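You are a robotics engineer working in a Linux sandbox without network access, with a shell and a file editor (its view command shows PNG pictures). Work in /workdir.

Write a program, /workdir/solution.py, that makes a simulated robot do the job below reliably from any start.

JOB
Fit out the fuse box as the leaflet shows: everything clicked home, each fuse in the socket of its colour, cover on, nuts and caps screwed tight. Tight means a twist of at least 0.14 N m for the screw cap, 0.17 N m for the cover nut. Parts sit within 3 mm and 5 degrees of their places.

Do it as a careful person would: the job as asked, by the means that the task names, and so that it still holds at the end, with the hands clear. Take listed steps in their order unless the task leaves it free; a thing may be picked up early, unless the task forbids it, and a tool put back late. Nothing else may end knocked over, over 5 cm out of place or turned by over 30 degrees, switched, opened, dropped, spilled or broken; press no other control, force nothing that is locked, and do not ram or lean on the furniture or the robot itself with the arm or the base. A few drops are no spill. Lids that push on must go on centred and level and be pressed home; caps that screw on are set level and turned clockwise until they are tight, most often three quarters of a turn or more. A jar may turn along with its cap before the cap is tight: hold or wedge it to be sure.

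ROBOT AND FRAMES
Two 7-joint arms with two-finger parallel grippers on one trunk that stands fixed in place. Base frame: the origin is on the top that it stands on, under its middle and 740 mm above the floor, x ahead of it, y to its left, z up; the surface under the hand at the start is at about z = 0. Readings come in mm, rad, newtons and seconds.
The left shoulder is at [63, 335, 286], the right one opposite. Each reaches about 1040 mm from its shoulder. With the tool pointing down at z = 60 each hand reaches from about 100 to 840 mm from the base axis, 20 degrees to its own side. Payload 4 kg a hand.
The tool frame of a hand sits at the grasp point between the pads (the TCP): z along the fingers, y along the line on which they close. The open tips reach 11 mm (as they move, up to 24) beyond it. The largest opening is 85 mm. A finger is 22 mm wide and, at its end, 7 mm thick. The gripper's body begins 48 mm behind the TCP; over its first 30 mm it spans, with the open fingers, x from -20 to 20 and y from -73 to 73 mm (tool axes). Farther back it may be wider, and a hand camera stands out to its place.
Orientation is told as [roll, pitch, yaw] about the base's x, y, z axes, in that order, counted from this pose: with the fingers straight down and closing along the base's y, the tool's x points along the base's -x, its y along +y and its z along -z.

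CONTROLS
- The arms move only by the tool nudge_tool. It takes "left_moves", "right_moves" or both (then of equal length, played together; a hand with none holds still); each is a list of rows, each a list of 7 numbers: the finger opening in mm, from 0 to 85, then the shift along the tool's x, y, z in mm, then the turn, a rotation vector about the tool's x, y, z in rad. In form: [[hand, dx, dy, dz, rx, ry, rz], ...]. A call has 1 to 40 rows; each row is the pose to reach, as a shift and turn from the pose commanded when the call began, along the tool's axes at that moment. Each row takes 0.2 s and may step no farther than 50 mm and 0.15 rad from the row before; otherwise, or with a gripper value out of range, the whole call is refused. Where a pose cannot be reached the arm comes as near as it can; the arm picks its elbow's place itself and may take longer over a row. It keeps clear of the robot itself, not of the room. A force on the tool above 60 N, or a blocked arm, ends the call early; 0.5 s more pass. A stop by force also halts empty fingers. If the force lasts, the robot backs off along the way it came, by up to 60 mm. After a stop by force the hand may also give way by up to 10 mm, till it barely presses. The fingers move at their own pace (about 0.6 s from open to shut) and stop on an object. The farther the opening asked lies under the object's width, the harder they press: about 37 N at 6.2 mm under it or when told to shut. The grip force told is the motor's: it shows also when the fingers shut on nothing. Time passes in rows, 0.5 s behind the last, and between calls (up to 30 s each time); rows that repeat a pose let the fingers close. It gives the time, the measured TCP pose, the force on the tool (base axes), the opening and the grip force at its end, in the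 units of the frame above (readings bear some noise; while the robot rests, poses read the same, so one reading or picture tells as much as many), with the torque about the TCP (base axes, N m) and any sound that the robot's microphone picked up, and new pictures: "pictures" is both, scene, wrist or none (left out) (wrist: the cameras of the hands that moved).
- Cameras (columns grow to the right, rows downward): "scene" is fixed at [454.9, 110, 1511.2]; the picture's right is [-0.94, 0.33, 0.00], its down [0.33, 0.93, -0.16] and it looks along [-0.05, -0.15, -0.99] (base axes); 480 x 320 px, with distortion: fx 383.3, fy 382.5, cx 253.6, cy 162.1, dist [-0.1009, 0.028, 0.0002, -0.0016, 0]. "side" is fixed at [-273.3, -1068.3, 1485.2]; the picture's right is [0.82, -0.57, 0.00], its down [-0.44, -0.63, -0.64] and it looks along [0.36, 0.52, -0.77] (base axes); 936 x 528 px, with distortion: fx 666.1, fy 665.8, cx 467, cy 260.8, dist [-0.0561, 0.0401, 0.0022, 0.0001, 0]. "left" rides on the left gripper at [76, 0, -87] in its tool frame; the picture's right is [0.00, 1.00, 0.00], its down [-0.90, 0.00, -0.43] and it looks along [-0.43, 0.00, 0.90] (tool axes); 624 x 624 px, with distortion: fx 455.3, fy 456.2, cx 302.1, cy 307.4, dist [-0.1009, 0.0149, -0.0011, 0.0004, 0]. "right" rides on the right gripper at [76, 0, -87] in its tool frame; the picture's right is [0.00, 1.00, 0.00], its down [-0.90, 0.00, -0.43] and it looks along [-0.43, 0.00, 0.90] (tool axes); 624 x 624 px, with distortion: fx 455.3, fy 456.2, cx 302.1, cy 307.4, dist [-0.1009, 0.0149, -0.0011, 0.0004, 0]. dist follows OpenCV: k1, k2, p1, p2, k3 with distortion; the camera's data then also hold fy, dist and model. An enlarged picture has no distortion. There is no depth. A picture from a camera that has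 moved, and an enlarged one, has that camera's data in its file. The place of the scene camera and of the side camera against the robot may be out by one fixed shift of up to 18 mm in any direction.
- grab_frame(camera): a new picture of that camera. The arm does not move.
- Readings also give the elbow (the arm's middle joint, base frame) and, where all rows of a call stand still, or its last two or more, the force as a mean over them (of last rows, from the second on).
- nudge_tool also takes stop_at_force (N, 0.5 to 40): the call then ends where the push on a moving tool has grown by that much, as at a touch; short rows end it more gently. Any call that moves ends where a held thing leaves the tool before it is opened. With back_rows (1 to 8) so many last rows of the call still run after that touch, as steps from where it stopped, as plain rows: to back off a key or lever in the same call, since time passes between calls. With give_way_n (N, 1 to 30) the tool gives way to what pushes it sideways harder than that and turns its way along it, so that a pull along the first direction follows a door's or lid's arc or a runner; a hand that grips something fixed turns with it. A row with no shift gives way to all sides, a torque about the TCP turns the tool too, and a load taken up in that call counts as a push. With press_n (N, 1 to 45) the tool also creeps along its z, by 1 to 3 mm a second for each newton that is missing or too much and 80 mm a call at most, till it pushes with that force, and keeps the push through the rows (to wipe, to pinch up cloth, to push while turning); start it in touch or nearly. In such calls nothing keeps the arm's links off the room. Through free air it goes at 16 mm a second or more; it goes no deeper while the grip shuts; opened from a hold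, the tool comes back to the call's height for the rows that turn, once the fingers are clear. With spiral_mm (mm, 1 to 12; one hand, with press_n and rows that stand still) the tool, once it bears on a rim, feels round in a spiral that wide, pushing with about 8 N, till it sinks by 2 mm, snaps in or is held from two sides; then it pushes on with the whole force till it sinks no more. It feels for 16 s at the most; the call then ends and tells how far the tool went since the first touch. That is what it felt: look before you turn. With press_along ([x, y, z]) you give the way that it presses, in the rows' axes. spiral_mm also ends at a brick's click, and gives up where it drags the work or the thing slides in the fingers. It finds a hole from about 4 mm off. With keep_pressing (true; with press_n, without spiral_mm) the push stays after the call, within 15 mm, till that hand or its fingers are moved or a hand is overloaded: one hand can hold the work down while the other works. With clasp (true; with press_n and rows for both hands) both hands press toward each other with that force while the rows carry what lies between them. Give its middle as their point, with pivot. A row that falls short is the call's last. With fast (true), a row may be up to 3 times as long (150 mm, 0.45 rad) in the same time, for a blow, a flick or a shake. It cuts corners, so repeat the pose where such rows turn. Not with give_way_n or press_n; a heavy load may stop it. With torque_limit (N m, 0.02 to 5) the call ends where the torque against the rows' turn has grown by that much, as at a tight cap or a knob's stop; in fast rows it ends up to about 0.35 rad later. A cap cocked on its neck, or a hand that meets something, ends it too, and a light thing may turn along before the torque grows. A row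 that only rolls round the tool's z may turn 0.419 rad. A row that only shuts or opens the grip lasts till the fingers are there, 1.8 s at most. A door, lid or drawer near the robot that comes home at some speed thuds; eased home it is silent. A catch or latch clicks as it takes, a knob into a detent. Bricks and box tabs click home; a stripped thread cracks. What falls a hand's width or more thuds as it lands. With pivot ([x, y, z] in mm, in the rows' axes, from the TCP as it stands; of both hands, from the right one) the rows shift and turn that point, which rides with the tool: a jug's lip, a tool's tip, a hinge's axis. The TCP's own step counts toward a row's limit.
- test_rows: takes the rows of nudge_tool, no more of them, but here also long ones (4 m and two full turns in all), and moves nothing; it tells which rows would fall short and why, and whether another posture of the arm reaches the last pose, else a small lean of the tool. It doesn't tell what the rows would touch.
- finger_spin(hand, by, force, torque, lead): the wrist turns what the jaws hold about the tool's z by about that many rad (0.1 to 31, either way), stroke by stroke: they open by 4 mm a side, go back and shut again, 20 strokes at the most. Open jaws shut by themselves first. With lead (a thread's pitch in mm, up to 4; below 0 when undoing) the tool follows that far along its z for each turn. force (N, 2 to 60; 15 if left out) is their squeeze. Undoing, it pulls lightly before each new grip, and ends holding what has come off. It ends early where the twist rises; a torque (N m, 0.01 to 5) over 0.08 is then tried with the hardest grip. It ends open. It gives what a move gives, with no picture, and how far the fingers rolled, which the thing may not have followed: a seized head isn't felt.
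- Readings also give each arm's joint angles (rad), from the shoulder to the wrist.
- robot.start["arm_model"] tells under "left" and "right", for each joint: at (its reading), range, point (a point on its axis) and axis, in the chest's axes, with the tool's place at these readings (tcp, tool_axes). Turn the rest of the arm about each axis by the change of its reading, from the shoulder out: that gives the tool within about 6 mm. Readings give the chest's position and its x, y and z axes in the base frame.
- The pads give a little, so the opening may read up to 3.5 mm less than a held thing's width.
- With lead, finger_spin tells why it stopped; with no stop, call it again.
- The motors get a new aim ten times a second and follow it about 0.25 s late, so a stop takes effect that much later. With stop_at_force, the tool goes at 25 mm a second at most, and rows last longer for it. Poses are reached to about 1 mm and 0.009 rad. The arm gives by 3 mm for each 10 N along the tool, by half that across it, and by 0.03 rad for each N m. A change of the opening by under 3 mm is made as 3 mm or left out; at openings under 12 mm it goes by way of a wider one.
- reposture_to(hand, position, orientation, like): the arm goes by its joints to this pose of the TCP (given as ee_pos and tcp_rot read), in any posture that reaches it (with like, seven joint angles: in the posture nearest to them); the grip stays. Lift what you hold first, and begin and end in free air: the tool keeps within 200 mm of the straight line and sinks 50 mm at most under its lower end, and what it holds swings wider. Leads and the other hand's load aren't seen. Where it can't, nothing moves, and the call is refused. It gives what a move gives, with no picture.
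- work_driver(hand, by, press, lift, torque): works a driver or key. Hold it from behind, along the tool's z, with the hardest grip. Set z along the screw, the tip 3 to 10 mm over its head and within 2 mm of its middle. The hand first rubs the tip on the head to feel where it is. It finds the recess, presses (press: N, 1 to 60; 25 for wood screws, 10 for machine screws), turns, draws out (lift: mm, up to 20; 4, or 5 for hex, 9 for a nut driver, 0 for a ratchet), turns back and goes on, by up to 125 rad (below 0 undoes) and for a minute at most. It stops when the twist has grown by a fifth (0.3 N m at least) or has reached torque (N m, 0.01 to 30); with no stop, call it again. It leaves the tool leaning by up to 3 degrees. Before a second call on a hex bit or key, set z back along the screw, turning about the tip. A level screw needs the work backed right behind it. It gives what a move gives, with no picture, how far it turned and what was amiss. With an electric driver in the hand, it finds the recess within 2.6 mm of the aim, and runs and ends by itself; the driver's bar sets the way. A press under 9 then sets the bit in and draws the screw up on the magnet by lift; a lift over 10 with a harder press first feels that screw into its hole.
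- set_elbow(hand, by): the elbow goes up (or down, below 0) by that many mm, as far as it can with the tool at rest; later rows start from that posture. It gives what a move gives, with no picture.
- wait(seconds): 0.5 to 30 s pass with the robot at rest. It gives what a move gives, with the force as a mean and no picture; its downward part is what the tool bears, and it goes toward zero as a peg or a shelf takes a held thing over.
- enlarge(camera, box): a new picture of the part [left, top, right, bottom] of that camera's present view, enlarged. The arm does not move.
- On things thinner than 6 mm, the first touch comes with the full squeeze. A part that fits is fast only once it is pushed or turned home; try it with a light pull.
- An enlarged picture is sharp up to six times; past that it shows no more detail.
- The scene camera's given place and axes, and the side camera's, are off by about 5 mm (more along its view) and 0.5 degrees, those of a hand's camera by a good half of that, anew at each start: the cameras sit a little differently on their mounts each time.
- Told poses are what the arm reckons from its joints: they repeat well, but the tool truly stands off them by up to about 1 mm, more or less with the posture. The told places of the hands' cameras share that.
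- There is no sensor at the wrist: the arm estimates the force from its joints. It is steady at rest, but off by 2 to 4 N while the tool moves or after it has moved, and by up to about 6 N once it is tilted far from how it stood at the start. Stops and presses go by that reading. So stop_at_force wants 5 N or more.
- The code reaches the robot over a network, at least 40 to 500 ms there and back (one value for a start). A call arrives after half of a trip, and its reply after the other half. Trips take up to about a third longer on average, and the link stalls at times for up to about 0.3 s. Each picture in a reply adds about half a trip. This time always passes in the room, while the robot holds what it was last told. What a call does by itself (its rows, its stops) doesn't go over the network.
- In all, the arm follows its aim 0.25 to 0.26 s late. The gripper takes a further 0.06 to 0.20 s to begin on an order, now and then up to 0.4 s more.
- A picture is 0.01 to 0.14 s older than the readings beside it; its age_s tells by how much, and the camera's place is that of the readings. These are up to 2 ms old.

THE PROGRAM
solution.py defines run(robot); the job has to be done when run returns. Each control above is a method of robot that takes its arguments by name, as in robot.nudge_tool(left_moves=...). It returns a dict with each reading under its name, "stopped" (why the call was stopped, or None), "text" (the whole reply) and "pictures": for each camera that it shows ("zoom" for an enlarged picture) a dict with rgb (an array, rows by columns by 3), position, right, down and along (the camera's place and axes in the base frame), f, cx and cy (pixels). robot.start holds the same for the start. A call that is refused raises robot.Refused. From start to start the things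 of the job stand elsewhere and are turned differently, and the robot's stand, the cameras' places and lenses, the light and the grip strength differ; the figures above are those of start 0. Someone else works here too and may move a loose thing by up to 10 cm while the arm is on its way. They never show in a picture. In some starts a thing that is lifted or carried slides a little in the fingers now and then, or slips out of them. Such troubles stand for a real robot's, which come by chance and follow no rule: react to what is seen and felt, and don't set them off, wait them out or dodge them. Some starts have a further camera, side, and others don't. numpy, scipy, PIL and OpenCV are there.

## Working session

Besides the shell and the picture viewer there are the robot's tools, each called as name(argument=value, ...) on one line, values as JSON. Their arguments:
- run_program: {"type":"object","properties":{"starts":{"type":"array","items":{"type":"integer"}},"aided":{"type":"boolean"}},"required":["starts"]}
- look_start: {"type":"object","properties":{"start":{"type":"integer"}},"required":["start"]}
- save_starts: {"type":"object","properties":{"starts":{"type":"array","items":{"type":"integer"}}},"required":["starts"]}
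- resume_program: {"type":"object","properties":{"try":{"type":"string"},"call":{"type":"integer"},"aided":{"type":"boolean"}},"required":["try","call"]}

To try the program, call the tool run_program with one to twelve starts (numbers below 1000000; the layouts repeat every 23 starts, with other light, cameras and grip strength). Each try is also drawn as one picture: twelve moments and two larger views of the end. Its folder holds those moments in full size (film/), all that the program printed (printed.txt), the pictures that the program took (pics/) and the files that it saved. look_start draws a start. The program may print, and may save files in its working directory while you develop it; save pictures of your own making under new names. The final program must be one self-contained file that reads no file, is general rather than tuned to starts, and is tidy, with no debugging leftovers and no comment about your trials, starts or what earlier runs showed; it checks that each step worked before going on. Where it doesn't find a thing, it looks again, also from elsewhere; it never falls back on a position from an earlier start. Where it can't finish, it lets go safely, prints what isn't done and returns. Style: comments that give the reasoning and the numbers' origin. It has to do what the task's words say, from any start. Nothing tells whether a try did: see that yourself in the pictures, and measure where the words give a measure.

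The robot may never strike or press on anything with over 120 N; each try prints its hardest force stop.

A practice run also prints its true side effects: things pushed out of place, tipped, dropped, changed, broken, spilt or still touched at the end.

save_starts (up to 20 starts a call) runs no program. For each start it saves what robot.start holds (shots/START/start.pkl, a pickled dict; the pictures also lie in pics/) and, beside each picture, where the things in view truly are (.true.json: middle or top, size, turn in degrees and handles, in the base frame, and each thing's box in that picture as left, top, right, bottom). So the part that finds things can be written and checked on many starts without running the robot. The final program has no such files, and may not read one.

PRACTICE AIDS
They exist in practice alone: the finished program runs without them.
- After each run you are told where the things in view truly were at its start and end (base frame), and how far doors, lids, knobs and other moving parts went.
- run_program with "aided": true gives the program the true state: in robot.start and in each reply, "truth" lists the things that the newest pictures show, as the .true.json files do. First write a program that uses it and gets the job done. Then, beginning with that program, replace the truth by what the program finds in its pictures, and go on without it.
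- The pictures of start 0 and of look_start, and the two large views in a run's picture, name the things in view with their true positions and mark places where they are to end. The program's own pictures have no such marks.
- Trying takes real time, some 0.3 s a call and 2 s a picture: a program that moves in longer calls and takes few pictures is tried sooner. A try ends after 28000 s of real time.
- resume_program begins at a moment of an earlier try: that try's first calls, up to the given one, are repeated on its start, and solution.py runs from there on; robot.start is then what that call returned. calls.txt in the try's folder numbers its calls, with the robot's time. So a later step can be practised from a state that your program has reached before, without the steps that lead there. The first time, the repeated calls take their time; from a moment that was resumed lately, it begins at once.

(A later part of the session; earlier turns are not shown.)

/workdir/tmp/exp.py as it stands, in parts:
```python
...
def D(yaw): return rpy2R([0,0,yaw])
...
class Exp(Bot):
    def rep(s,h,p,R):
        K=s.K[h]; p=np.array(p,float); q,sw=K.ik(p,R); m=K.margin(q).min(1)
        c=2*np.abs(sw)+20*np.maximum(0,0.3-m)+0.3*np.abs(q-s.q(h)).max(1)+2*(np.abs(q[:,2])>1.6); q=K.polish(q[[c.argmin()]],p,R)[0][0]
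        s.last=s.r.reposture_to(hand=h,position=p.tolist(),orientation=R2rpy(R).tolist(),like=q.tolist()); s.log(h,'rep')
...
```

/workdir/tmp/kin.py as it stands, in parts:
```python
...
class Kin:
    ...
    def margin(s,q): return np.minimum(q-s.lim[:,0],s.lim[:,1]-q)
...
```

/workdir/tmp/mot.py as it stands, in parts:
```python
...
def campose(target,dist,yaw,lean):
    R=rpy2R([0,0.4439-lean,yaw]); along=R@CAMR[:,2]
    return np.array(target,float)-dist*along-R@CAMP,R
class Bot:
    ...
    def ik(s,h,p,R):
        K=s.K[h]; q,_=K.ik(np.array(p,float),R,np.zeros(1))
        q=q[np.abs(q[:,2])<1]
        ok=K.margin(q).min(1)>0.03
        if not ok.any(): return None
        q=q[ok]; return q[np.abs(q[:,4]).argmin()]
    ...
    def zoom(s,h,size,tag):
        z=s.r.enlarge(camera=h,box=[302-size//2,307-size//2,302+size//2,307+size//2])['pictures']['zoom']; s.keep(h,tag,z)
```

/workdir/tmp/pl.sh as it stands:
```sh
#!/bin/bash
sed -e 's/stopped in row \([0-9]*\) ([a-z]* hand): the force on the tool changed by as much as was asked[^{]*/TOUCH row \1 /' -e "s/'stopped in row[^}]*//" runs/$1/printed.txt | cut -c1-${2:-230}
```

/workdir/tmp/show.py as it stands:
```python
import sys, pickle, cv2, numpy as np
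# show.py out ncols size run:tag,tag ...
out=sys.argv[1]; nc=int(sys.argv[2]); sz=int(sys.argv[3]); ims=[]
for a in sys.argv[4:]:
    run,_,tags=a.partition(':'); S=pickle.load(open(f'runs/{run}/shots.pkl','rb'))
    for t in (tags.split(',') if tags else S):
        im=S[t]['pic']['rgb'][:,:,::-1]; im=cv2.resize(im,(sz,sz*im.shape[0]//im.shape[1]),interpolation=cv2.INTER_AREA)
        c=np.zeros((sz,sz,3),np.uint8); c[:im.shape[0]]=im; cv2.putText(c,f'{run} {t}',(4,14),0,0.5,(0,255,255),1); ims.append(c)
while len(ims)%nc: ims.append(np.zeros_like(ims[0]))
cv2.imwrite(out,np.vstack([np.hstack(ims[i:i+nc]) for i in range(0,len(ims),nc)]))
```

run_program(starts=[0], aided=true)

```text
start 0: the program ran to its end; ended at 212 s after 108 calls; force stops 0; side effects: none; picture: runs/011_start0/film.png
truly, at the start (base frame, mm): bottle fuse middle [518.0, -553.0, 25.0], turned -115.0 degrees; bottle fuse middle [341.0, -336.0, 25.0], turned 7.0 degrees; bottle fuse middle [427.0, -522.0, 25.0], turned 135.0 degrees; bottle fuse middle [226.0, -461.0, 25.0], turned 143.0 degrees; fuse box cover middle [380.0, 267.0, 35.0], turned -90.0 degrees; screw cap middle [534.0, -198.0, 17.0], turned 4.0 degrees; screw cap middle [304.0, -253.0, 17.0], turned 141.0 degrees; screw cap middle [375.0, -271.0, 17.0], turned 158.0 degrees; screw cap middle [517.0, -368.0, 17.0], turned -155.0 degrees; main switch middle [325.0, -406.0, 38.0], turned -105.0 degrees; earth-leakage breaker middle [337.0, -534.0, 18.0], turned 85.0 degrees; staircase timer middle [677.0, -311.0, 18.0], turned -161.0 degrees; bell transformer middle [182.0, -281.0, 18.0], turned -60.0 degrees; neutral bar middle [194.0, -160.0, 7.0], turned -126.0 degrees; earth bar middle [205.0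, -51.0, 7.0], turned -73.0 degrees; cable grommet middle [129.0, 8.0, 13.0], turned -136.0 degrees
truly, at the end (base frame, mm): bottle fuse middle [518.0, -553.0, 25.0], turned -115.0 degrees; bottle fuse middle [341.0, -336.0, 25.0], turned 7.0 degrees; bottle fuse middle [427.0, -522.0, 25.0], turned 135.0 degrees; bottle fuse middle [226.0, -461.0, 25.0], turned 143.0 degrees; fuse box cover middle [376.0, -36.0, 52.0], turned -90.0 degrees; screw cap middle [534.0, -198.0, 17.0], turned 4.0 degrees; screw cap middle [304.0, -253.0, 17.0], turned 141.0 degrees; screw cap middle [441.0, -122.0, 87.0], turned -146.0 degrees; screw cap middle [517.0, -368.0, 17.0], turned -155.0 degrees; main switch middle [325.0, -406.0, 38.0], turned -105.0 degrees; earth-leakage breaker middle [337.0, -534.0, 18.0], turned 85.0 degrees; staircase timer middle [677.0, -311.0, 18.0], turned -161.0 degrees; bell transformer middle [182.0, -281.0, 18.0], turned -60.0 degrees; neutral bar middle [194.0, -160.0, 7.0], turned -126.0 degrees; earth bar middle [142.0, -36.0, 7.0], turned -56.0 degrees; cable grommet middle [129.0, 8.0, 13.0], turned -136.0 degrees
he row's line, as far along as the tool got {'stopped in row 11 (right hand)': "the force on the tool changed by as much as was asked; the commanded pose now lies on the row's line, as far along as the tool got"}
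193.0/237 press r [440.4, -121.9, 110.3] [0.0, -0.002, 0.056] F [-1.6, -0.2, 5.5] op 33.7 36.6 sw 3  
195.7 roll [440.6, -121.5, 109.7] q7 1.54 yaw -1.295 F [-2.3, -1.1, 6.3] T [-0.06, -0.26, -0.04] op 33.2 36.3 sw -7  
196.8 roll [440.7, -121.5, 109.7] q7 1.45 yaw -1.395 F [-2.0, -0.6, 2.5] T [-0.27, -0.36, 0.01] op 33.2 36.6 sw -8 stopped in row 1 (right hand): the torque grew by the amount asked; the commanded pose is  
198.0  fine [440.7, -121.5, 109.6] q7 1.40 yaw -1.461 F [-2.5, 0.6, 2.3] T [-0.26, -0.13, 0.09] op 33.2 36.8 sw -8  
198.8  fine [440.7, -121.5, 109.6] q7 1.35 yaw -1.518 F [-1.9, 0.0, 1.6] T [-0.29, -0.46, 0.01] op 33.2 37.0 sw -9  
199.7  fine [440.7, -121.5, 109.6] q7 1.30 yaw -1.574 F [-1.8, -0.5, 1.6] T [-0.2, -0.43, -0.1] op 33.2 37.0 sw -9  
200.6  fine [440.8, -121.5, 109.6] q7 1.25 yaw -1.637 F [-0.8, 0.2, 1.2] T [-0.11, -0.07, -0.06] op 33.2 36.9 sw -10  
201.5  fine [440.8, -121.5, 109.6] q7 1.20 yaw -1.698 F [-1.0, -0.2, 0.8] T [-0.06, -0.14, 0.01] op 33.2 36.8 sw -10  
202.3  fine [440.8, -121.5, 109.5] q7 1.15 yaw -1.759 F [-0.7, 0.0, 1.3] T [-0.13, -0.05, 0.06] op 33.2 37.0 sw -11  
203.2  fine [440.9, -121.5, 109.5] q7 1.10 yaw -1.817 F [-1.4, 0.4, 1.7] T [-0.27, -0.29, -0.01] op 33.2 37.0 sw -11  
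204.1  fine [440.9, -121.5, 109.5] q7 1.05 yaw -1.876 F [-2.2, 1.0, 2.0] T [-0.3, -0.41, -0.17] op 33.2 37.0 sw -11  
205.0  fine [440.9, -121.5, 109.5] q7 1.02 yaw -1.937 F [-1.4, 0.1, 2.0] T [-0.37, -0.28, 0.03] op 33.2 37.4 sw -13  
205.8  fine [441.0, -121.5, 109.4] q7 0.97 yaw -2.0 F [-0.9, -0.2, 2.6] T [0.08, -0.21, 0.17] op 33.2 36.9 sw -13  
206.7  fine [441.0, -121.5, 109.4] q7 0.92 yaw -2.056 F [-1.1, -0.2, 2.5] T [-0.12, -0.34, 0.03] op 33.2 36.4 sw -14  
207.6  fine [441.0, -121.5, 109.4] q7 0.87 yaw -2.119 F [-0.5, 0.3, 2.2] T [0.04, -0.18, -0.1] op 33.2 36.7 sw -14  
208.4  fine [441.1, -121.5, 109.4] q7 0.82 yaw -2.178 F [-0.8, -0.5, 2.2] T [-0.2, -0.29, -0.01] op 33.2 37.2 sw -15  
209.3  fine [441.1, -121.5, 109.3] q7 0.77 yaw -2.239 F [-2.2, -0.2, 1.5] T [-0.07, -0.44, -0.03] op 33.2 36.8 sw -15  
210.4/266 open r [441.1, -121.5, 109.3] [0.004, 0.009, -2.239] F [-2.2, -0.3, 1.5] op 44.0 0.1 sw -15  
211.7/269 line r [441.2, -121.2, 221.3] [0.005, 0.012, -2.239] F [-2.2, 0.8, 0.5] op 44.0 0.0 sw -14
```

```bash
cd /workdir; tmp/pl.sh 011_start0 190 | sed -e "s/{'stops so far.*//" | sed -n '12,112p' | grep -v " rep \| line " ; python3 tmp/show.py tmp/m.png 4 400 011_start0:bar2_grip,bar2_hover,bar2_in,cover_lift,cover_hover,cover_in,cover_done,nut_hover,nut_s0,nut_done,fuse_grip,cap_hover
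```

```text
{'name': 'earth bar', 'centre': [141.0, -36.0, 7.0], 'size': [14.0, 64.0, 27.0], 'yaw': -55.0, 'tilt': 90, 'foot_top_z': [0.0, 14.0]}
45.8/47 close l [141.4, -37.8, 37.7] [-0.002, 0.002, 2.437] F [-1.6, -2.8, 8.5] op 0.0 27.4 sw -1  
  goal [ 324.5  -138.1    49.16]
53.7/58 touch l [324.6, -138.1, 46.5] [0.004, 0.003, 3.142] F [-0.9, -2.4, 2.5] op 0.0 29.6 sw -1  
55.2/60 press {'press_n': 8} l [324.7, -138.0, 39.6] [0.004, 0.003, 3.14] F [-1.8, -0.4, 3.9] op 0.0 30.0 sw -1  
56.7/61 press {'press_n': 14} l [324.7, -138.0, 39.6] [0.005, 0.005, 3.142] F [-3.9, 3.4, 15.3] op 0.0 29.2 sw -1  
58.1/63 press {'press_n': 20} l [324.7, -138.0, 39.6] [0.005, 0.005, 3.142] F [-4.9, 5.2, 20.7] op 0.0 29.7 sw -1  
59.6/64 press {'press_n': 30} l [324.7, -138.0, 39.6] [0.005, 0.005, 3.142] F [-6.7, 8.6, 29.9] op 0.0 30.4 sw -1  
62.5/69 open l [324.8, -138.0, 38.9] [0.002, 0.002, 3.142] F [-0.1, -2.1, -1.8] op 22.8 0.1 sw -1  
{'name': 'fuse box cover', 'centre': [380.0, 267.0, 35.0], 'size': [261.0, 211.0, 70.0], 'yaw': -90.0, 'tilt': 0, 'foot_top_z': [0.0, 70.0]}
80.1/89 close l [390.4, 267.2, 79.9] [0.003, 0.002, 1.573] F [-0.4, -2.1, 0.9] op 13.9 36.9 sw -2  
  goal [384.5  -35.1   95.16]
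92.7/109 touch l [385.2, -35.0, 96.7] [0.003, 0.002, 1.567] F [0.5, -1.7, -3.4] op 13.9 36.4 sw -3 TOUCH row 27 {}
94.1/112 press {'press_n': 10} l [385.5, -35.2, 96.6] [0.002, 0.002, 1.569] F [-2.1, 1.1, 7.8] op 13.9 37.1 sw -3  
95.6/114 press {'press_n': 20} l [385.5, -35.2, 96.6] [0.002, 0.002, 1.569] F [-4.5, 3.7, 17.1] op 13.9 36.7 sw -3  
97.1/116 press {'press_n': 30} l [385.5, -35.2, 96.6] [0.0, 0.002, 1.569] F [-6.3, 6.1, 26.8] op 13.9 36.6 sw -3  
99.8/120 open l [385.5, -35.2, 96.7] [0.004, 0.0, 1.567] F [1.7, -2.2, 0.3] op 24.5 0.0 sw -3  
[{'name': 'fuse box cover', 'centre': [376.0, -36.0, 52.0], 'size': [261.0, 211.0, 70.0], 'yaw': -90.0, 'tilt': 0, 'foot_top_z': [17.0, 87.0]}]
111.1/133 close l [199.2, 15.8, 27.0] [-0.002, 0.0, -3.136] F [-0.6, -1.8, 0.6] op 24.8 36.6 sw -1  
{'bottle fuse', 'staircase timer', 'cable grommet', 'bell transformer', 'neutral bar', 'earth-leakage breaker', 'main switch', 'fuse box cover', 'earth bar', 'screw cap'}
122.7/149 touch l [392.9, 75.3, 101.9] [0.002, 0.0, -1.091] F [-2.3, -1.9, 0.7] op 24.5 37.1 sw -0 TOUCH row 7 {}
123.9/151 press l [392.8, 75.2, 101.9] [0.004, 0.0, -1.091] F [-2.7, 0.3, 4.8] op 24.5 36.8 sw -0  
127.0 roll [392.9, 75.1, 101.6] q7 -1.58 yaw -2.442 F [0.1, -2.3, 0.7] T [0.42, 0.1, 0.08] op 24.5 36.7 sw -11 stopped in row 4 (left hand): the torque grew by the amount asked; the commande
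128.3  fine [392.9, 75.1, 101.6] q7 -1.53 yaw -2.505 F [1.1, -2.3, 0.7] T [0.6, 0.36, 0.02] op 24.5 36.9 sw -12  
129.1  fine [392.9, 75.1, 101.6] q7 -1.49 yaw -2.559 F [0.8, -1.8, 1.4] T [0.35, 0.32, -0.02] op 24.5 37.1 sw -12  
130.0  fine [392.9, 75.1, 101.5] q7 -1.44 yaw -2.623 F [-0.7, -2.0, 0.4] T [0.41, 0.09, 0.02] op 24.5 36.3 sw -13  
130.9  fine [392.9, 75.1, 101.5] q7 -1.40 yaw -2.677 F [-0.5, -2.2, -0.6] T [0.3, 0.13, 0.21] op 24.5 36.7 sw -13  
131.8  fine [392.9, 75.1, 101.5] q7 -1.34 yaw -2.742 F [-1.4, -1.2, 0.8] T [0.36, -0.09, 0.12] op 24.5 37.1 sw -14  
132.6  fine [392.9, 75.0, 101.5] q7 -1.30 yaw -2.799 F [-0.7, -2.0, -1.1] T [0.26, 0.01, 0.03] op 24.5 36.7 sw -14  
133.5  fine [392.9, 75.0, 101.5] q7 -1.25 yaw -2.862 F [0.0, -1.6, 1.1] T [0.3, 0.2, -0.06] op 24.5 37.0 sw -15  
134.6  fine [392.9, 75.1, 101.5] q7 -1.19 yaw -2.923 F [0.0, -1.0, 2.1] T [0.15, 0.18, -0.24] op 24.5 36.8 sw -15  
135.4  fine [392.9, 75.1, 101.5] q7 -1.15 yaw -2.981 F [0.0, -1.6, 2.1] T [0.18, -0.13, -0.09] op 24.5 36.3 sw -16  
136.3  fine [392.9, 75.0, 101.5] q7 -1.10 yaw -3.042 F [0.1, -1.7, 1.6] T [0.26, 0.03, -0.08] op 24.5 36.6 sw -16  
137.2  fine [392.9, 75.0, 101.5] q7 -1.05 yaw -3.1 F [-1.8, -1.3, 0.9] T [0.27, -0.28, -0.04] op 24.5 37.0 sw -17  
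138.1  fine [392.9, 75.0, 101.4] q7 -1.01 yaw 3.126 F [-1.2, -1.5, 0.6] T [0.19, -0.2, -0.16] op 24.5 36.3 sw -17  
138.9  fine [392.9, 75.0, 101.4] q7 -0.96 yaw 3.063 F [-2.5, -2.7, 1.4] T [0.28, -0.33, 0.02] op 24.5 36.7 sw -18  
139.8  fine [392.9, 75.0, 101.4] q7 -0.91 yaw 2.998 F [-2.5, -2.3, 1.5] T [0.47, -0.23, 0.05] op 24.5 36.7 sw -18  
140.9/178 open l [392.8, 75.0, 101.4] [-0.003, 0.0, 2.998] F [-2.6, -2.6, 1.2] op 40.5 0.1 sw -18  
163.6/199 close r [226.8, -461.5, 75.1] [0.0, -0.002, -3.14] F [-1.0, 0.2, 2.0] op 0.0 26.0 sw 60  
175.4/212 close r [375.5, -270.6, 39.1] [0.002, 0.001, 3.138] F [-1.0, 0.3, 1.4] op 33.7 37.0 sw 1  
191.7/235 touch r [440.4, -121.9, 110.2] [0.002, 0.0, 0.056] F [-0.5, 0.1, 1.7] op 33.7 37.1 sw 3 TOUCH row 11 {}
193.0/237 press r [440.4, -121.9, 110.3] [0.0, -0.002, 0.056] F [-1.6, -0.2, 5.5] op 33.7 36.6 sw 3  
195.7 roll [440.6, -121.5, 109.7] q7 1.54 yaw -1.295 F [-2.3, -1.1, 6.3] T [-0.06, -0.26, -0.04] op 33.2 36.3 sw -7  
196.8 roll [440.7, -121.5, 109.7] q7 1.45 yaw -1.395 F [-2.0, -0.6, 2.5] T [-0.27, -0.36, 0.01] op 33.2 36.6 sw -8 stopped in row 1 (right hand): the torque grew by the amount asked; the com
198.0  fine [440.7, -121.5, 109.6] q7 1.40 yaw -1.461 F [-2.5, 0.6, 2.3] T [-0.26, -0.13, 0.09] op 33.2 36.8 sw -8  
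198.8  fine [440.7, -121.5, 109.6] q7 1.35 yaw -1.518 F [-1.9, 0.0, 1.6] T [-0.29, -0.46, 0.01] op 33.2 37.0 sw -9  
199.7  fine [440.7, -121.5, 109.6] q7 1.30 yaw -1.574 F [-1.8, -0.5, 1.6] T [-0.2, -0.43, -0.1] op 33.2 37.0 sw -9  
200.6  fine [440.8, -121.5, 109.6] q7 1.25 yaw -1.637 F [-0.8, 0.2, 1.2] T [-0.11, -0.07, -0.06] op 33.2 36.9 sw -10  
201.5  fine [440.8, -121.5, 109.6] q7 1.20 yaw -1.698 F [-1.0, -0.2, 0.8] T [-0.06, -0.14, 0.01] op 33.2 36.8 sw -10  
202.3  fine [440.8, -121.5, 109.5] q7 1.15 yaw -1.759 F [-0.7, 0.0, 1.3] T [-0.13, -0.05, 0.06] op 33.2 37.0 sw -11  
203.2  fine [440.9, -121.5, 109.5] q7 1.10 yaw -1.817 F [-1.4, 0.4, 1.7] T [-0.27, -0.29, -0.01] op 33.2 37.0 sw -11  
204.1  fine [440.9, -121.5, 109.5] q7 1.05 yaw -1.876 F [-2.2, 1.0, 2.0] T [-0.3, -0.41, -0.17] op 33.2 37.0 sw -11  
205.0  fine [440.9, -121.5, 109.5] q7 1.02 yaw -1.937 F [-1.4, 0.1, 2.0] T [-0.37, -0.28, 0.03] op 33.2 37.4 sw -13  
205.8  fine [441.0, -121.5, 109.4] q7 0.97 yaw -2.0 F [-0.9, -0.2, 2.6] T [0.08, -0.21, 0.17] op 33.2 36.9 sw -13  
206.7  fine [441.0, -121.5, 109.4] q7 0.92 yaw -2.056 F [-1.1, -0.2, 2.5] T [-0.12, -0.34, 0.03] op 33.2 36.4 sw -14  
207.6  fine [441.0, -121.5, 109.4] q7 0.87 yaw -2.119 F [-0.5, 0.3, 2.2] T [0.04, -0.18, -0.1] op 33.2 36.7 sw -14  
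208.4  fine [441.1, -121.5, 109.4] q7 0.82 yaw -2.178 F [-0.8, -0.5, 2.2] T [-0.2, -0.29, -0.01] op 33.2 37.2 sw -15  
209.3  fine [441.1, -121.5, 109.3] q7 0.77 yaw -2.239 F [-2.2, -0.2, 1.5] T [-0.07, -0.44, -0.03] op 33.2 36.8 sw -15  
210.4/266 open r [441.1, -121.5, 109.3] [0.004, 0.009, -2.239] F [-2.2, -0.3, 1.5] op 44.0 0.1 sw -15  
```

View /workdir/tmp/m.png

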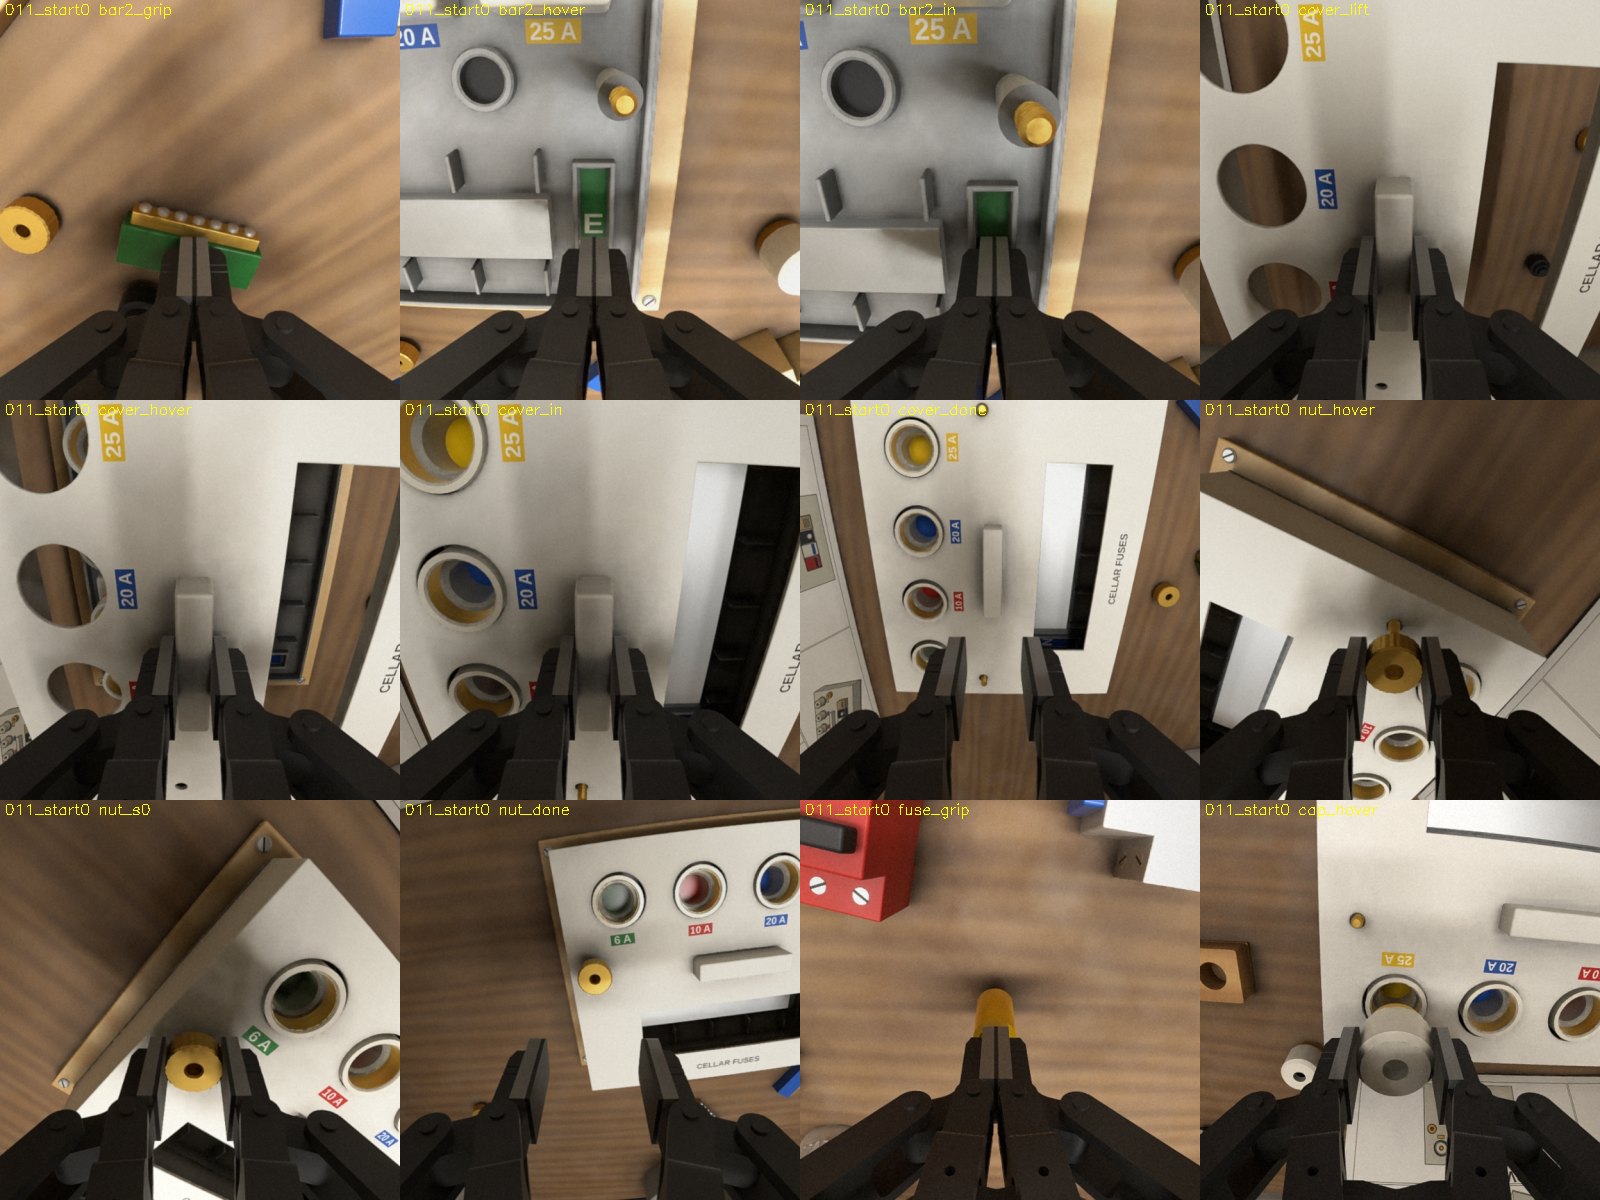

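```bash
cd /workdir && tmp/pl.sh 011_start0 190 | head -12; python3 tmp/show.py tmp/m.png 3 520 007_start1:R1,R2,L1 007_start20:R1,R2,L1; python3 -c "
import pickle
for r in ('007_start1','007_start20'): print(list(pickle.load(open('runs/%s/shots.pkl'%r,'rb'))))"
```

```text
3.5/3 rep r [379.7, -479.9, 299.8] [0.0, 0.002, 0.801] F [-1.0, 0.4, 0.2] op 85.2 0.1 sw 1  
11.5/8 rep l [207.4, -58.7, 169.7] [-0.002, -0.784, 1.867] F [2.4, -3.1, 0.3] op 85.2 0.0 sw -1  
12.7/11 line l [207.0, -59.4, 47.0] [0.0, -0.786, 1.868] F [2.0, -2.8, 0.2] op 82.5 0.1 sw -2  
13.9/12 line l [207.4, -58.8, 21.6] [0.0, -0.784, 1.866] F [4.2, -2.2, 1.5] op 82.5 0.1 sw -2  
15.4/15 close l [207.6, -58.9, 24.4] [0.0, -0.782, 1.865] F [3.0, -2.9, 5.5] op 0.0 21.1 sw -2  
16.9/18 line l [208.0, -59.3, 168.4] [0.0, -0.784, 1.865] F [1.1, -0.8, -0.7] op 0.0 20.7 sw -2  
24.7/25 rep l [209.7, -58.4, 170.0] [0.0, 0.785, 0.865] F [2.3, -2.4, -0.7] op 0.0 21.2 sw -3  
26.4/27 line l [209.2, -58.6, 31.4] [0.002, 0.785, 0.865] F [1.0, -1.8, 0.6] op 0.0 21.4 sw -7  
28.3/29 line l [209.6, -58.9, 24.5] [0.002, 0.785, 0.874] F [-0.9, -3.4, 2.5] op 0.0 20.9 sw -7 TOUCH row 6 {}
29.9/31 open l [210.0, -58.8, 24.7] [0.002, 0.787, 0.874] F [0.5, -2.0, 1.2] op 82.5 0.0 sw -7  
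31.6/34 line l [208.3, -58.4, 161.7] [-0.002, 0.784, 0.866] F [2.4, -2.2, -0.2] op 82.5 0.1 sw -3  
{'name': 'earth bar', 'centre': [141.0, -36.0, 7.0], 'size': [14.0, 64.0, 27.0], 'yaw': -55.0, 'tilt': 90, 'foot_top_z': [0.0, 14.0]}
['R2', 'R4', 'R1', 'R3', 'R5', 'L1', 'L3', 'L2']
['R2', 'R4', 'R1', 'R3', 'R5', 'L1', 'L3', 'L2']
```

View /workdir/tmp/m.png

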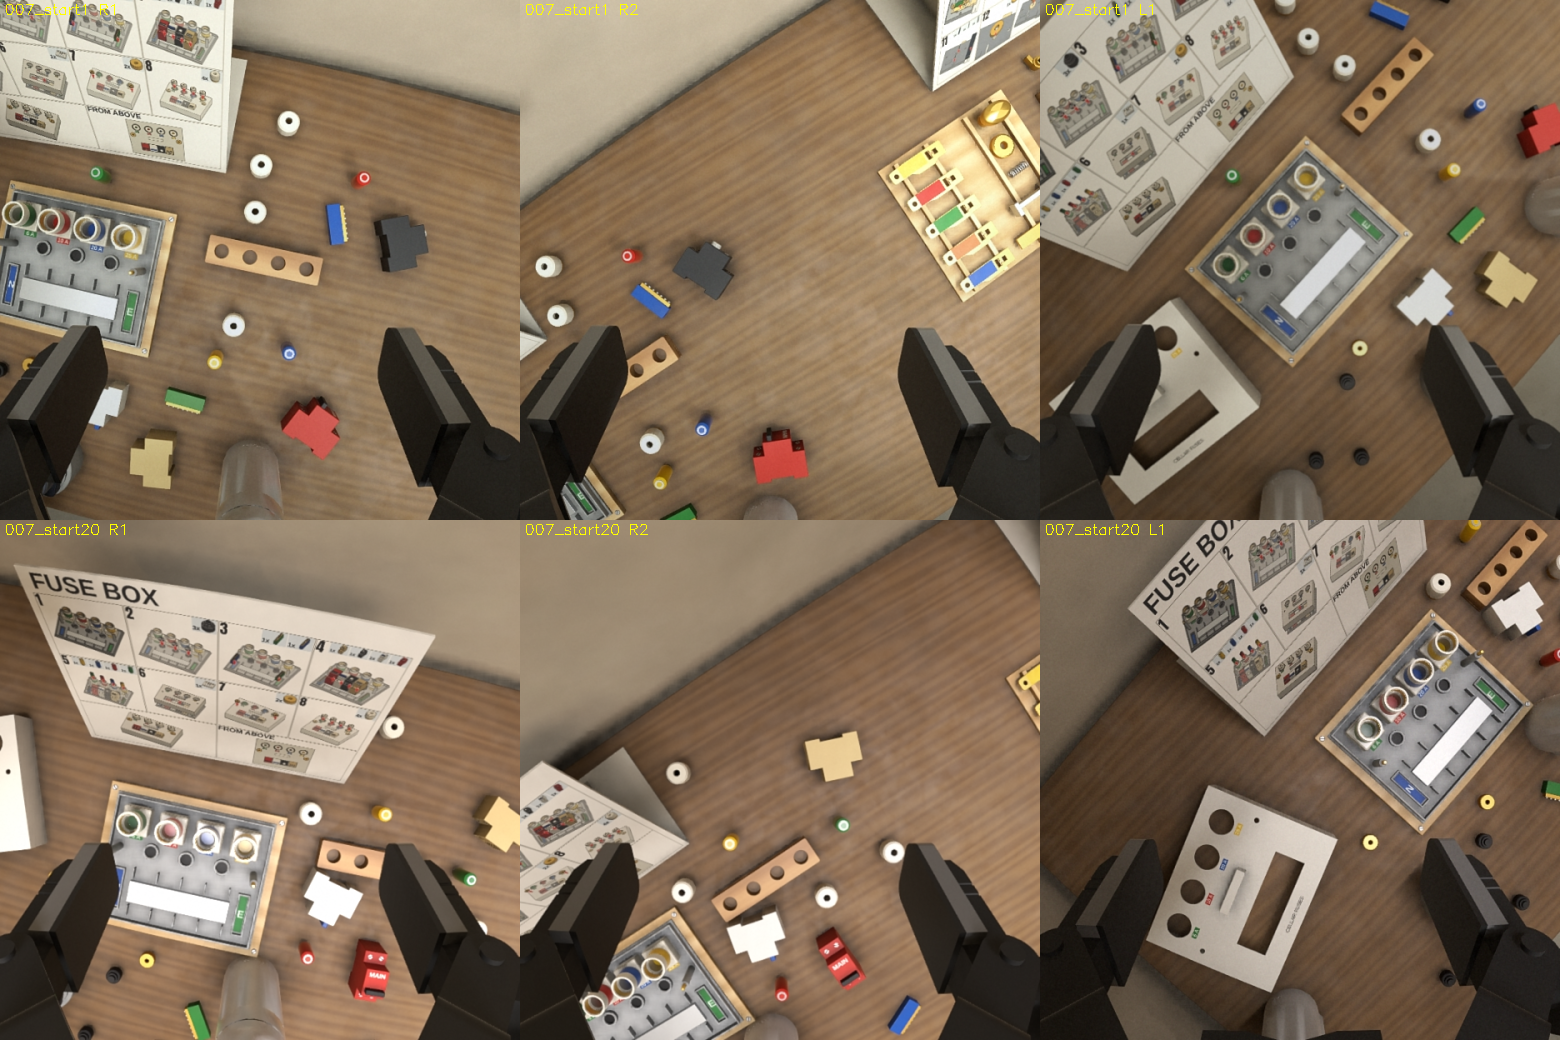

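```bash
cd /workdir && ls runs/005_start0/ runs/006_start0; cat tmp/geo.py tmp/util.py
```

```text
runs/005_start0/:
bell_top.pkl
bell_top.png
box_obl.pkl
box_obl.png
box_obl2.pkl
box_obl2.png
box_top.pkl
box_top.png
calls.txt
cap_obl.pkl
cap_obl.png
cap_top.pkl
cap_top.png
cover_obl.pkl
cover_obl.png
cover_top.pkl
cover_top.png
ebar_obl.pkl
ebar_obl.png
elb_obl.pkl
elb_obl.png
elb_top.pkl
elb_top.png
film
film.png
fuse_obl.pkl
fuse_obl.png
grom_obl.pkl
grom_obl.png
grom_top.pkl
grom_top.png
main_obl.pkl
main_obl.png
main_top.pkl
main_top.png
nbar_top.pkl
nbar_top.png
nut_obl.pkl
nut_obl.png
pics
printed.txt
solution.py
tim_obl.pkl
tim_obl.png
tim_top.pkl
tim_top.png

runs/006_start0:
calls.txt
film
film.png
pics
printed.txt
solution.py
"""development: parametric edge fit to measure geometry"""
import pickle, numpy as np, cv2
from scipy.spatial.transform import Rotation as Rot
from scipy.optimize import least_squares
np.set_printoptions(precision=2,suppress=True,linewidth=150)
def T_(p=(0,0,0),rv=(0,0,0)):
    T=np.eye(4); T[:3,:3]=Rot.from_rotvec(rv).as_matrix(); T[:3,3]=p; return T
class View:
    def __init__(s,c):
        s.K=np.array([[c['f'],0,c['cx']],[0,c.get('fy',c['f']),c['cy']],[0,0,1.]]); s.rgb=c['rgb']
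        if 'dist' in c: s.rgb=cv2.undistort(c['rgb'],s.K,np.array(c['dist']))
        s.T=np.eye(4); s.T[:3,:3]=Rot.from_matrix(np.c_[c['right'],c['down'],c['along']]).as_matrix(); s.T[:3,3]=c['position']
        s.f=cv2.GaussianBlur(s.rgb.astype(np.float32),(0,0),0.7)
    def proj(s,P,D=np.eye(4)):
        T=s.T@D; Q=(P-T[:3,3])@T[:3,:3]; return (Q@s.K.T)[:,:2]/Q[:,2:]
def rect(x0,x1,y0,y1,z,n=12):
    c=np.array([[x0,y0,z],[x1,y0,z],[x1,y1,z],[x0,y1,z],[x0,y0,z]],float); t=np.linspace(.12,.88,n)[:,None]
    return np.vstack([np.c_[a+(b-a)*t,np.tile((b-a)/np.linalg.norm(b-a),(n,1))] for a,b in zip(c[:-1],c[1:])])
def seg(a,b,n=8):
    a,b=np.array(a,float),np.array(b,float); t=np.linspace(.15,.85,n)[:,None]; return np.c_[a+(b-a)*t,np.tile((b-a)/np.linalg.norm(b-a),(n,1))]
def circ(x,y,r,z,n=24):
    t=np.arange(n)*2*np.pi/n; return np.c_[x+r*np.cos(t),y+r*np.sin(t),z+0*t,-np.sin(t),np.cos(t),0*t]
def match(v,uv,nrm,k):
    d=np.arange(-k-1,k+1.01,.5); tn=np.c_[-nrm[:,1],nrm[:,0]]; pr=0
    for o in(-1.5,0,1.5):
        g=(uv[:,None]+d[None,:,None]*nrm[:,None]+o*tn[:,None]).astype(np.float32); pr=pr+cv2.remap(v.f,g[...,0],g[...,1],cv2.INTER_LINEAR)/3
    g=np.linalg.norm(pr[:,2:]-pr[:,:-2],axis=2); d=d[1:-1]
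    pk=(g[:,1:-1]>=g[:,2:])&(g[:,1:-1]>g[:,:-2]); sc=np.where(pk,np.minimum(g[:,1:-1],40)*np.exp(-.5*(d[1:-1]/(.6*k))**2),0)
    i=sc.argmax(1)+1; r=np.arange(len(uv)); a,b,c=g[r,i-1],g[r,i],g[r,i+1]
    off=d[i]+.5*.5*(a-c)/np.minimum(a-2*b+c,-1e-6)
    ok=(sc.max(1)>4)&(uv>5).all(1)&(uv<v.rgb.shape[1]-5).all(1)
    return uv+off[:,None]*nrm,ok
def fit(views,build,par,fixed=(),ks=(8,6,4,3,2,2),vis=None,perview=True,prior=None):
    names=[n for n in par if n not in fixed]; nv=len(views)
    x=np.r_[[par[n] for n in names],np.zeros(3*nv)]; x0=x.copy()
    def un(x):
        P=dict(par); P.update(zip(names,x)); return P
    def geom(x):
        P=un(x); E=build(P); T=T_([P['x'],P['y'],0],[0,0,np.radians(P['yaw'])])
        return E[:,:3]@T[:3,:3].T+T[:3,3],E[:,3:6]@T[:3,:3].T,T_([P['cx'],P['cy'],P['cz']],np.radians([P['rx'],P['ry'],P['rz']])),E,T
    for k in ks:
        W,Tn,D,E,T=geom(x); M=[]
        for j,v in enumerate(views):
            o=x[len(names)+3*j:][:3]; uv=v.proj(W+o,D); t=v.proj(W+o+Tn*.1,D)-uv; t/=np.linalg.norm(t,axis=1)[:,None]; n=np.c_[t[:,1],-t[:,0]]
            m,ok=match(v,uv,n,k*max(1,v.K[0,0]/700))
            if vis: ok&=vis(un(x),E,(np.linalg.inv(T)@v.T[:,3])[:3])
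            M.append((m[ok],n[ok],ok))
        def res(x):
            W,_,D,_,_=geom(x); r=[((v.proj(W[ok]+x[len(names)+3*j:][:3],D)-m)*n).sum(1)/max(1,v.K[0,0]/700) for j,(v,(m,n,ok)) in enumerate(zip(views,M))]
            return np.r_[np.concatenate(r),x[len(names):]*(1. if perview else 50),(x-x0)[:len(names)]*.03]
        R=least_squares(res,x,loss='soft_l1',f_scale=.4,max_nfev=12); x=R.x
    P=un(x); print({n:round(float(P[n]),2) for n in names},'med',np.median(np.abs(R.fun))); print(x[len(names):].reshape(-1,3).round(1).tolist())
    W,Tn,D,E,T=geom(x); ims=[]
    for j,v in enumerate(views):
        im=cv2.resize(v.rgb[:,:,::-1],None,fx=2,fy=2,interpolation=cv2.INTER_CUBIC)
        for u in v.proj(W+x[len(names)+3*j:][:3],D)[M[j][2]]: cv2.circle(im,(int(round(2*u[0]+.5)),int(round(2*u[1]+.5))),1,(255,0,255),-1)
        ims.append(im)
    return P,ims
def blocked(E,cam,boxes):
    P=E[:,:3]; d=cam-P; d/=np.linalg.norm(d,axis=1)[:,None]; P=P+d*1.5; hit=np.zeros(len(P),bool)
    for b in boxes:
        lo,hi=np.array(b[::2]),np.array(b[1::2]); a,c=(lo-P)/d,(hi-P)/d
        t0,t1=np.minimum(a,c).max(1),np.maximum(a,c).min(1); hit|=(t1>np.maximum(t0,0))
    return hit
import pickle, numpy as np, cv2
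def project(c,P):
    d=P-c['position']; z=d@c['along']; x=d@c['right']/z; y=d@c['down']/z
    if 'dist' in c:
        k1,k2,p1,p2,k3=c['dist']; r2=x*x+y*y; g=1+k1*r2+k2*r2*r2+k3*r2**3
        x,y=x*g+2*p1*x*y+p2*(r2+2*x*x), y*g+p1*(r2+2*y*y)+2*p2*x*y
    return np.stack([c['f']*x+c['cx'],c.get('fy',c['f'])*y+c['cy']],-1)
def plane(c,o,u,v,ur,vr,res,grid=10,gain=1.):
    U,V=np.meshgrid(np.arange(*ur,res),np.arange(*vr,res))
    P=np.array(o)+U[...,None]*np.array(u)+V[...,None]*np.array(v); uv=project(c,P).astype(np.float32)
    im=np.clip(cv2.remap(c['rgb'],uv[...,0],uv[...,1],cv2.INTER_CUBIC)[:,:,::-1]*float(gain),0,255).astype(np.uint8).copy()
    if grid:
        o2=im.copy()
        for a in np.arange(np.ceil(ur[0]/grid)*grid,ur[1],grid):
            x=int(round((a-ur[0])/res)); cv2.line(o2,(x,0),(x,im.shape[0]),(255,255,0),1); cv2.putText(im,'%g'%a,(x+1,10),0,0.35,(0,255,255),1)
        for a in np.arange(np.ceil(vr[0]/grid)*grid,vr[1],grid):
            y=int(round((a-vr[0])/res)); cv2.line(o2,(0,y),(im.shape[1],y),(255,255,0),1); cv2.putText(im,'%g'%a,(1,y-1),0,0.35,(0,255,255),1)
        im=cv2.addWeighted(im,0.75,o2,0.25,0)
    return im
```

```bash
cd /workdir && python3 - <<'EOF'
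import cv2,numpy as np,pickle
ims=[]
for n in 'bell_top elb_obl tim_obl tim_top main_obl ebar_obl cap_obl cap_top fuse_obl grom_obl nut_obl cover_obl'.split():
    im=cv2.resize(cv2.imread(f'runs/005_start0/{n}.png'),(390,390),interpolation=cv2.INTER_AREA); cv2.putText(im,n,(4,14),0,.5,(0,255,255)); ims.append(im)
cv2.imwrite('tmp/m.png',np.vstack([np.hstack(ims[i:i+4]) for i in(0,4,8)]))
c=pickle.load(open('runs/005_start0/cap_obl.pkl','rb')); print({k:(v if k!='rgb' else v.shape) for k,v in c.items()})
S=pickle.load(open('runs/011_start0/shots.pkl','rb')); c=S['nut_hover']['pic'];print({k:(v if k!='rgb' else v.shape) for k,v in c.items()},S['nut_hover']['pose'])
EOF
```

```text
Traceback (most recent call last):
  File "<stdin>", line 6, in <module>
AttributeError: 'tuple' object has no attribute 'items'
```

View /workdir/tmp/m.png

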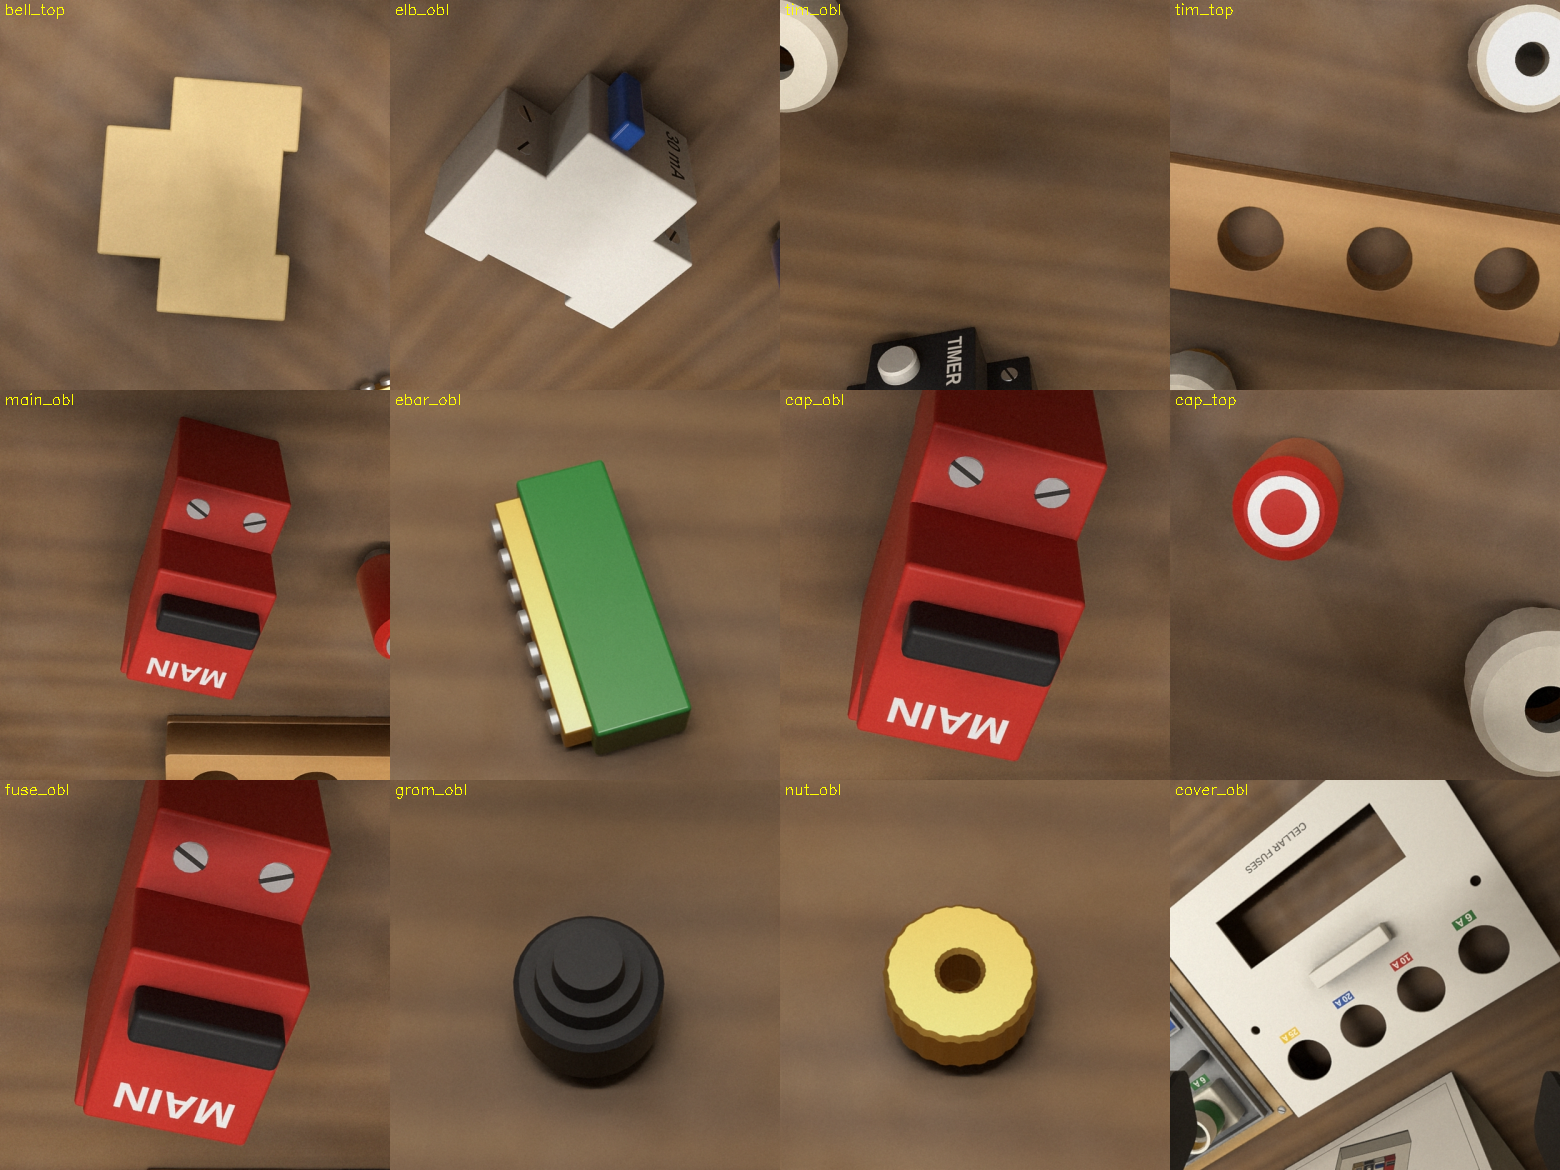

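```bash
cd /workdir && cat > tmp/e4.py <<'EOF'
def run(robot):
    b=Exp(robot)
    def shot(h,t,yaw,lean,dist,size,tag):
        p,R=campose(t,dist,np.radians(yaw),lean)
        q,sw=b.K[h].ik(p,R)
        if not len(q) or b.K[h].margin(q).min(1).max()<.05: print('skip',tag); return
        try: b.rep(h,p,R)
        except robot.Refused as e: print(tag,e); return
        b.zoom(h,size,tag)
    b.rep('left',[380,300,300],D(2.5))
    shot('right',[518,-553,25],-70,1.2,330,110,'fuse_lo')
    shot('right',[518,-553,25],-70,.5,250,130,'fuse_hi')
    shot('right',[517,-368,17],-30,1.2,330,104,'cap_lo')
    shot('right',[517,-368,17],-30,.5,250,104,'cap_hi')
    shot('right',[645,-322,18],19,1.1,300,180,'timer')
    shot('right',[198,-309,18],100,.9,300,180,'bell')
    shot('right',[340,-500,18],-95,1.1,300,180,'elb')
    b.rep('right',[380,-480,300],D(0.8))
    shot('left',[129,8,13],-100,1.15,300,104,'grom_lo')
    shot('left',[199,16,6],-100,1.15,300,104,'nut_lo')
    shot('left',[205,-51,7],-100,.5,250,150,'bar')
    shot('left',[375,-35,20],-60,.3,600,560,'wide')
EOF
cat tmp/kin.py tmp/mot.py tmp/exp.py tmp/e4.py > solution.py
```

```text
(no output)
```

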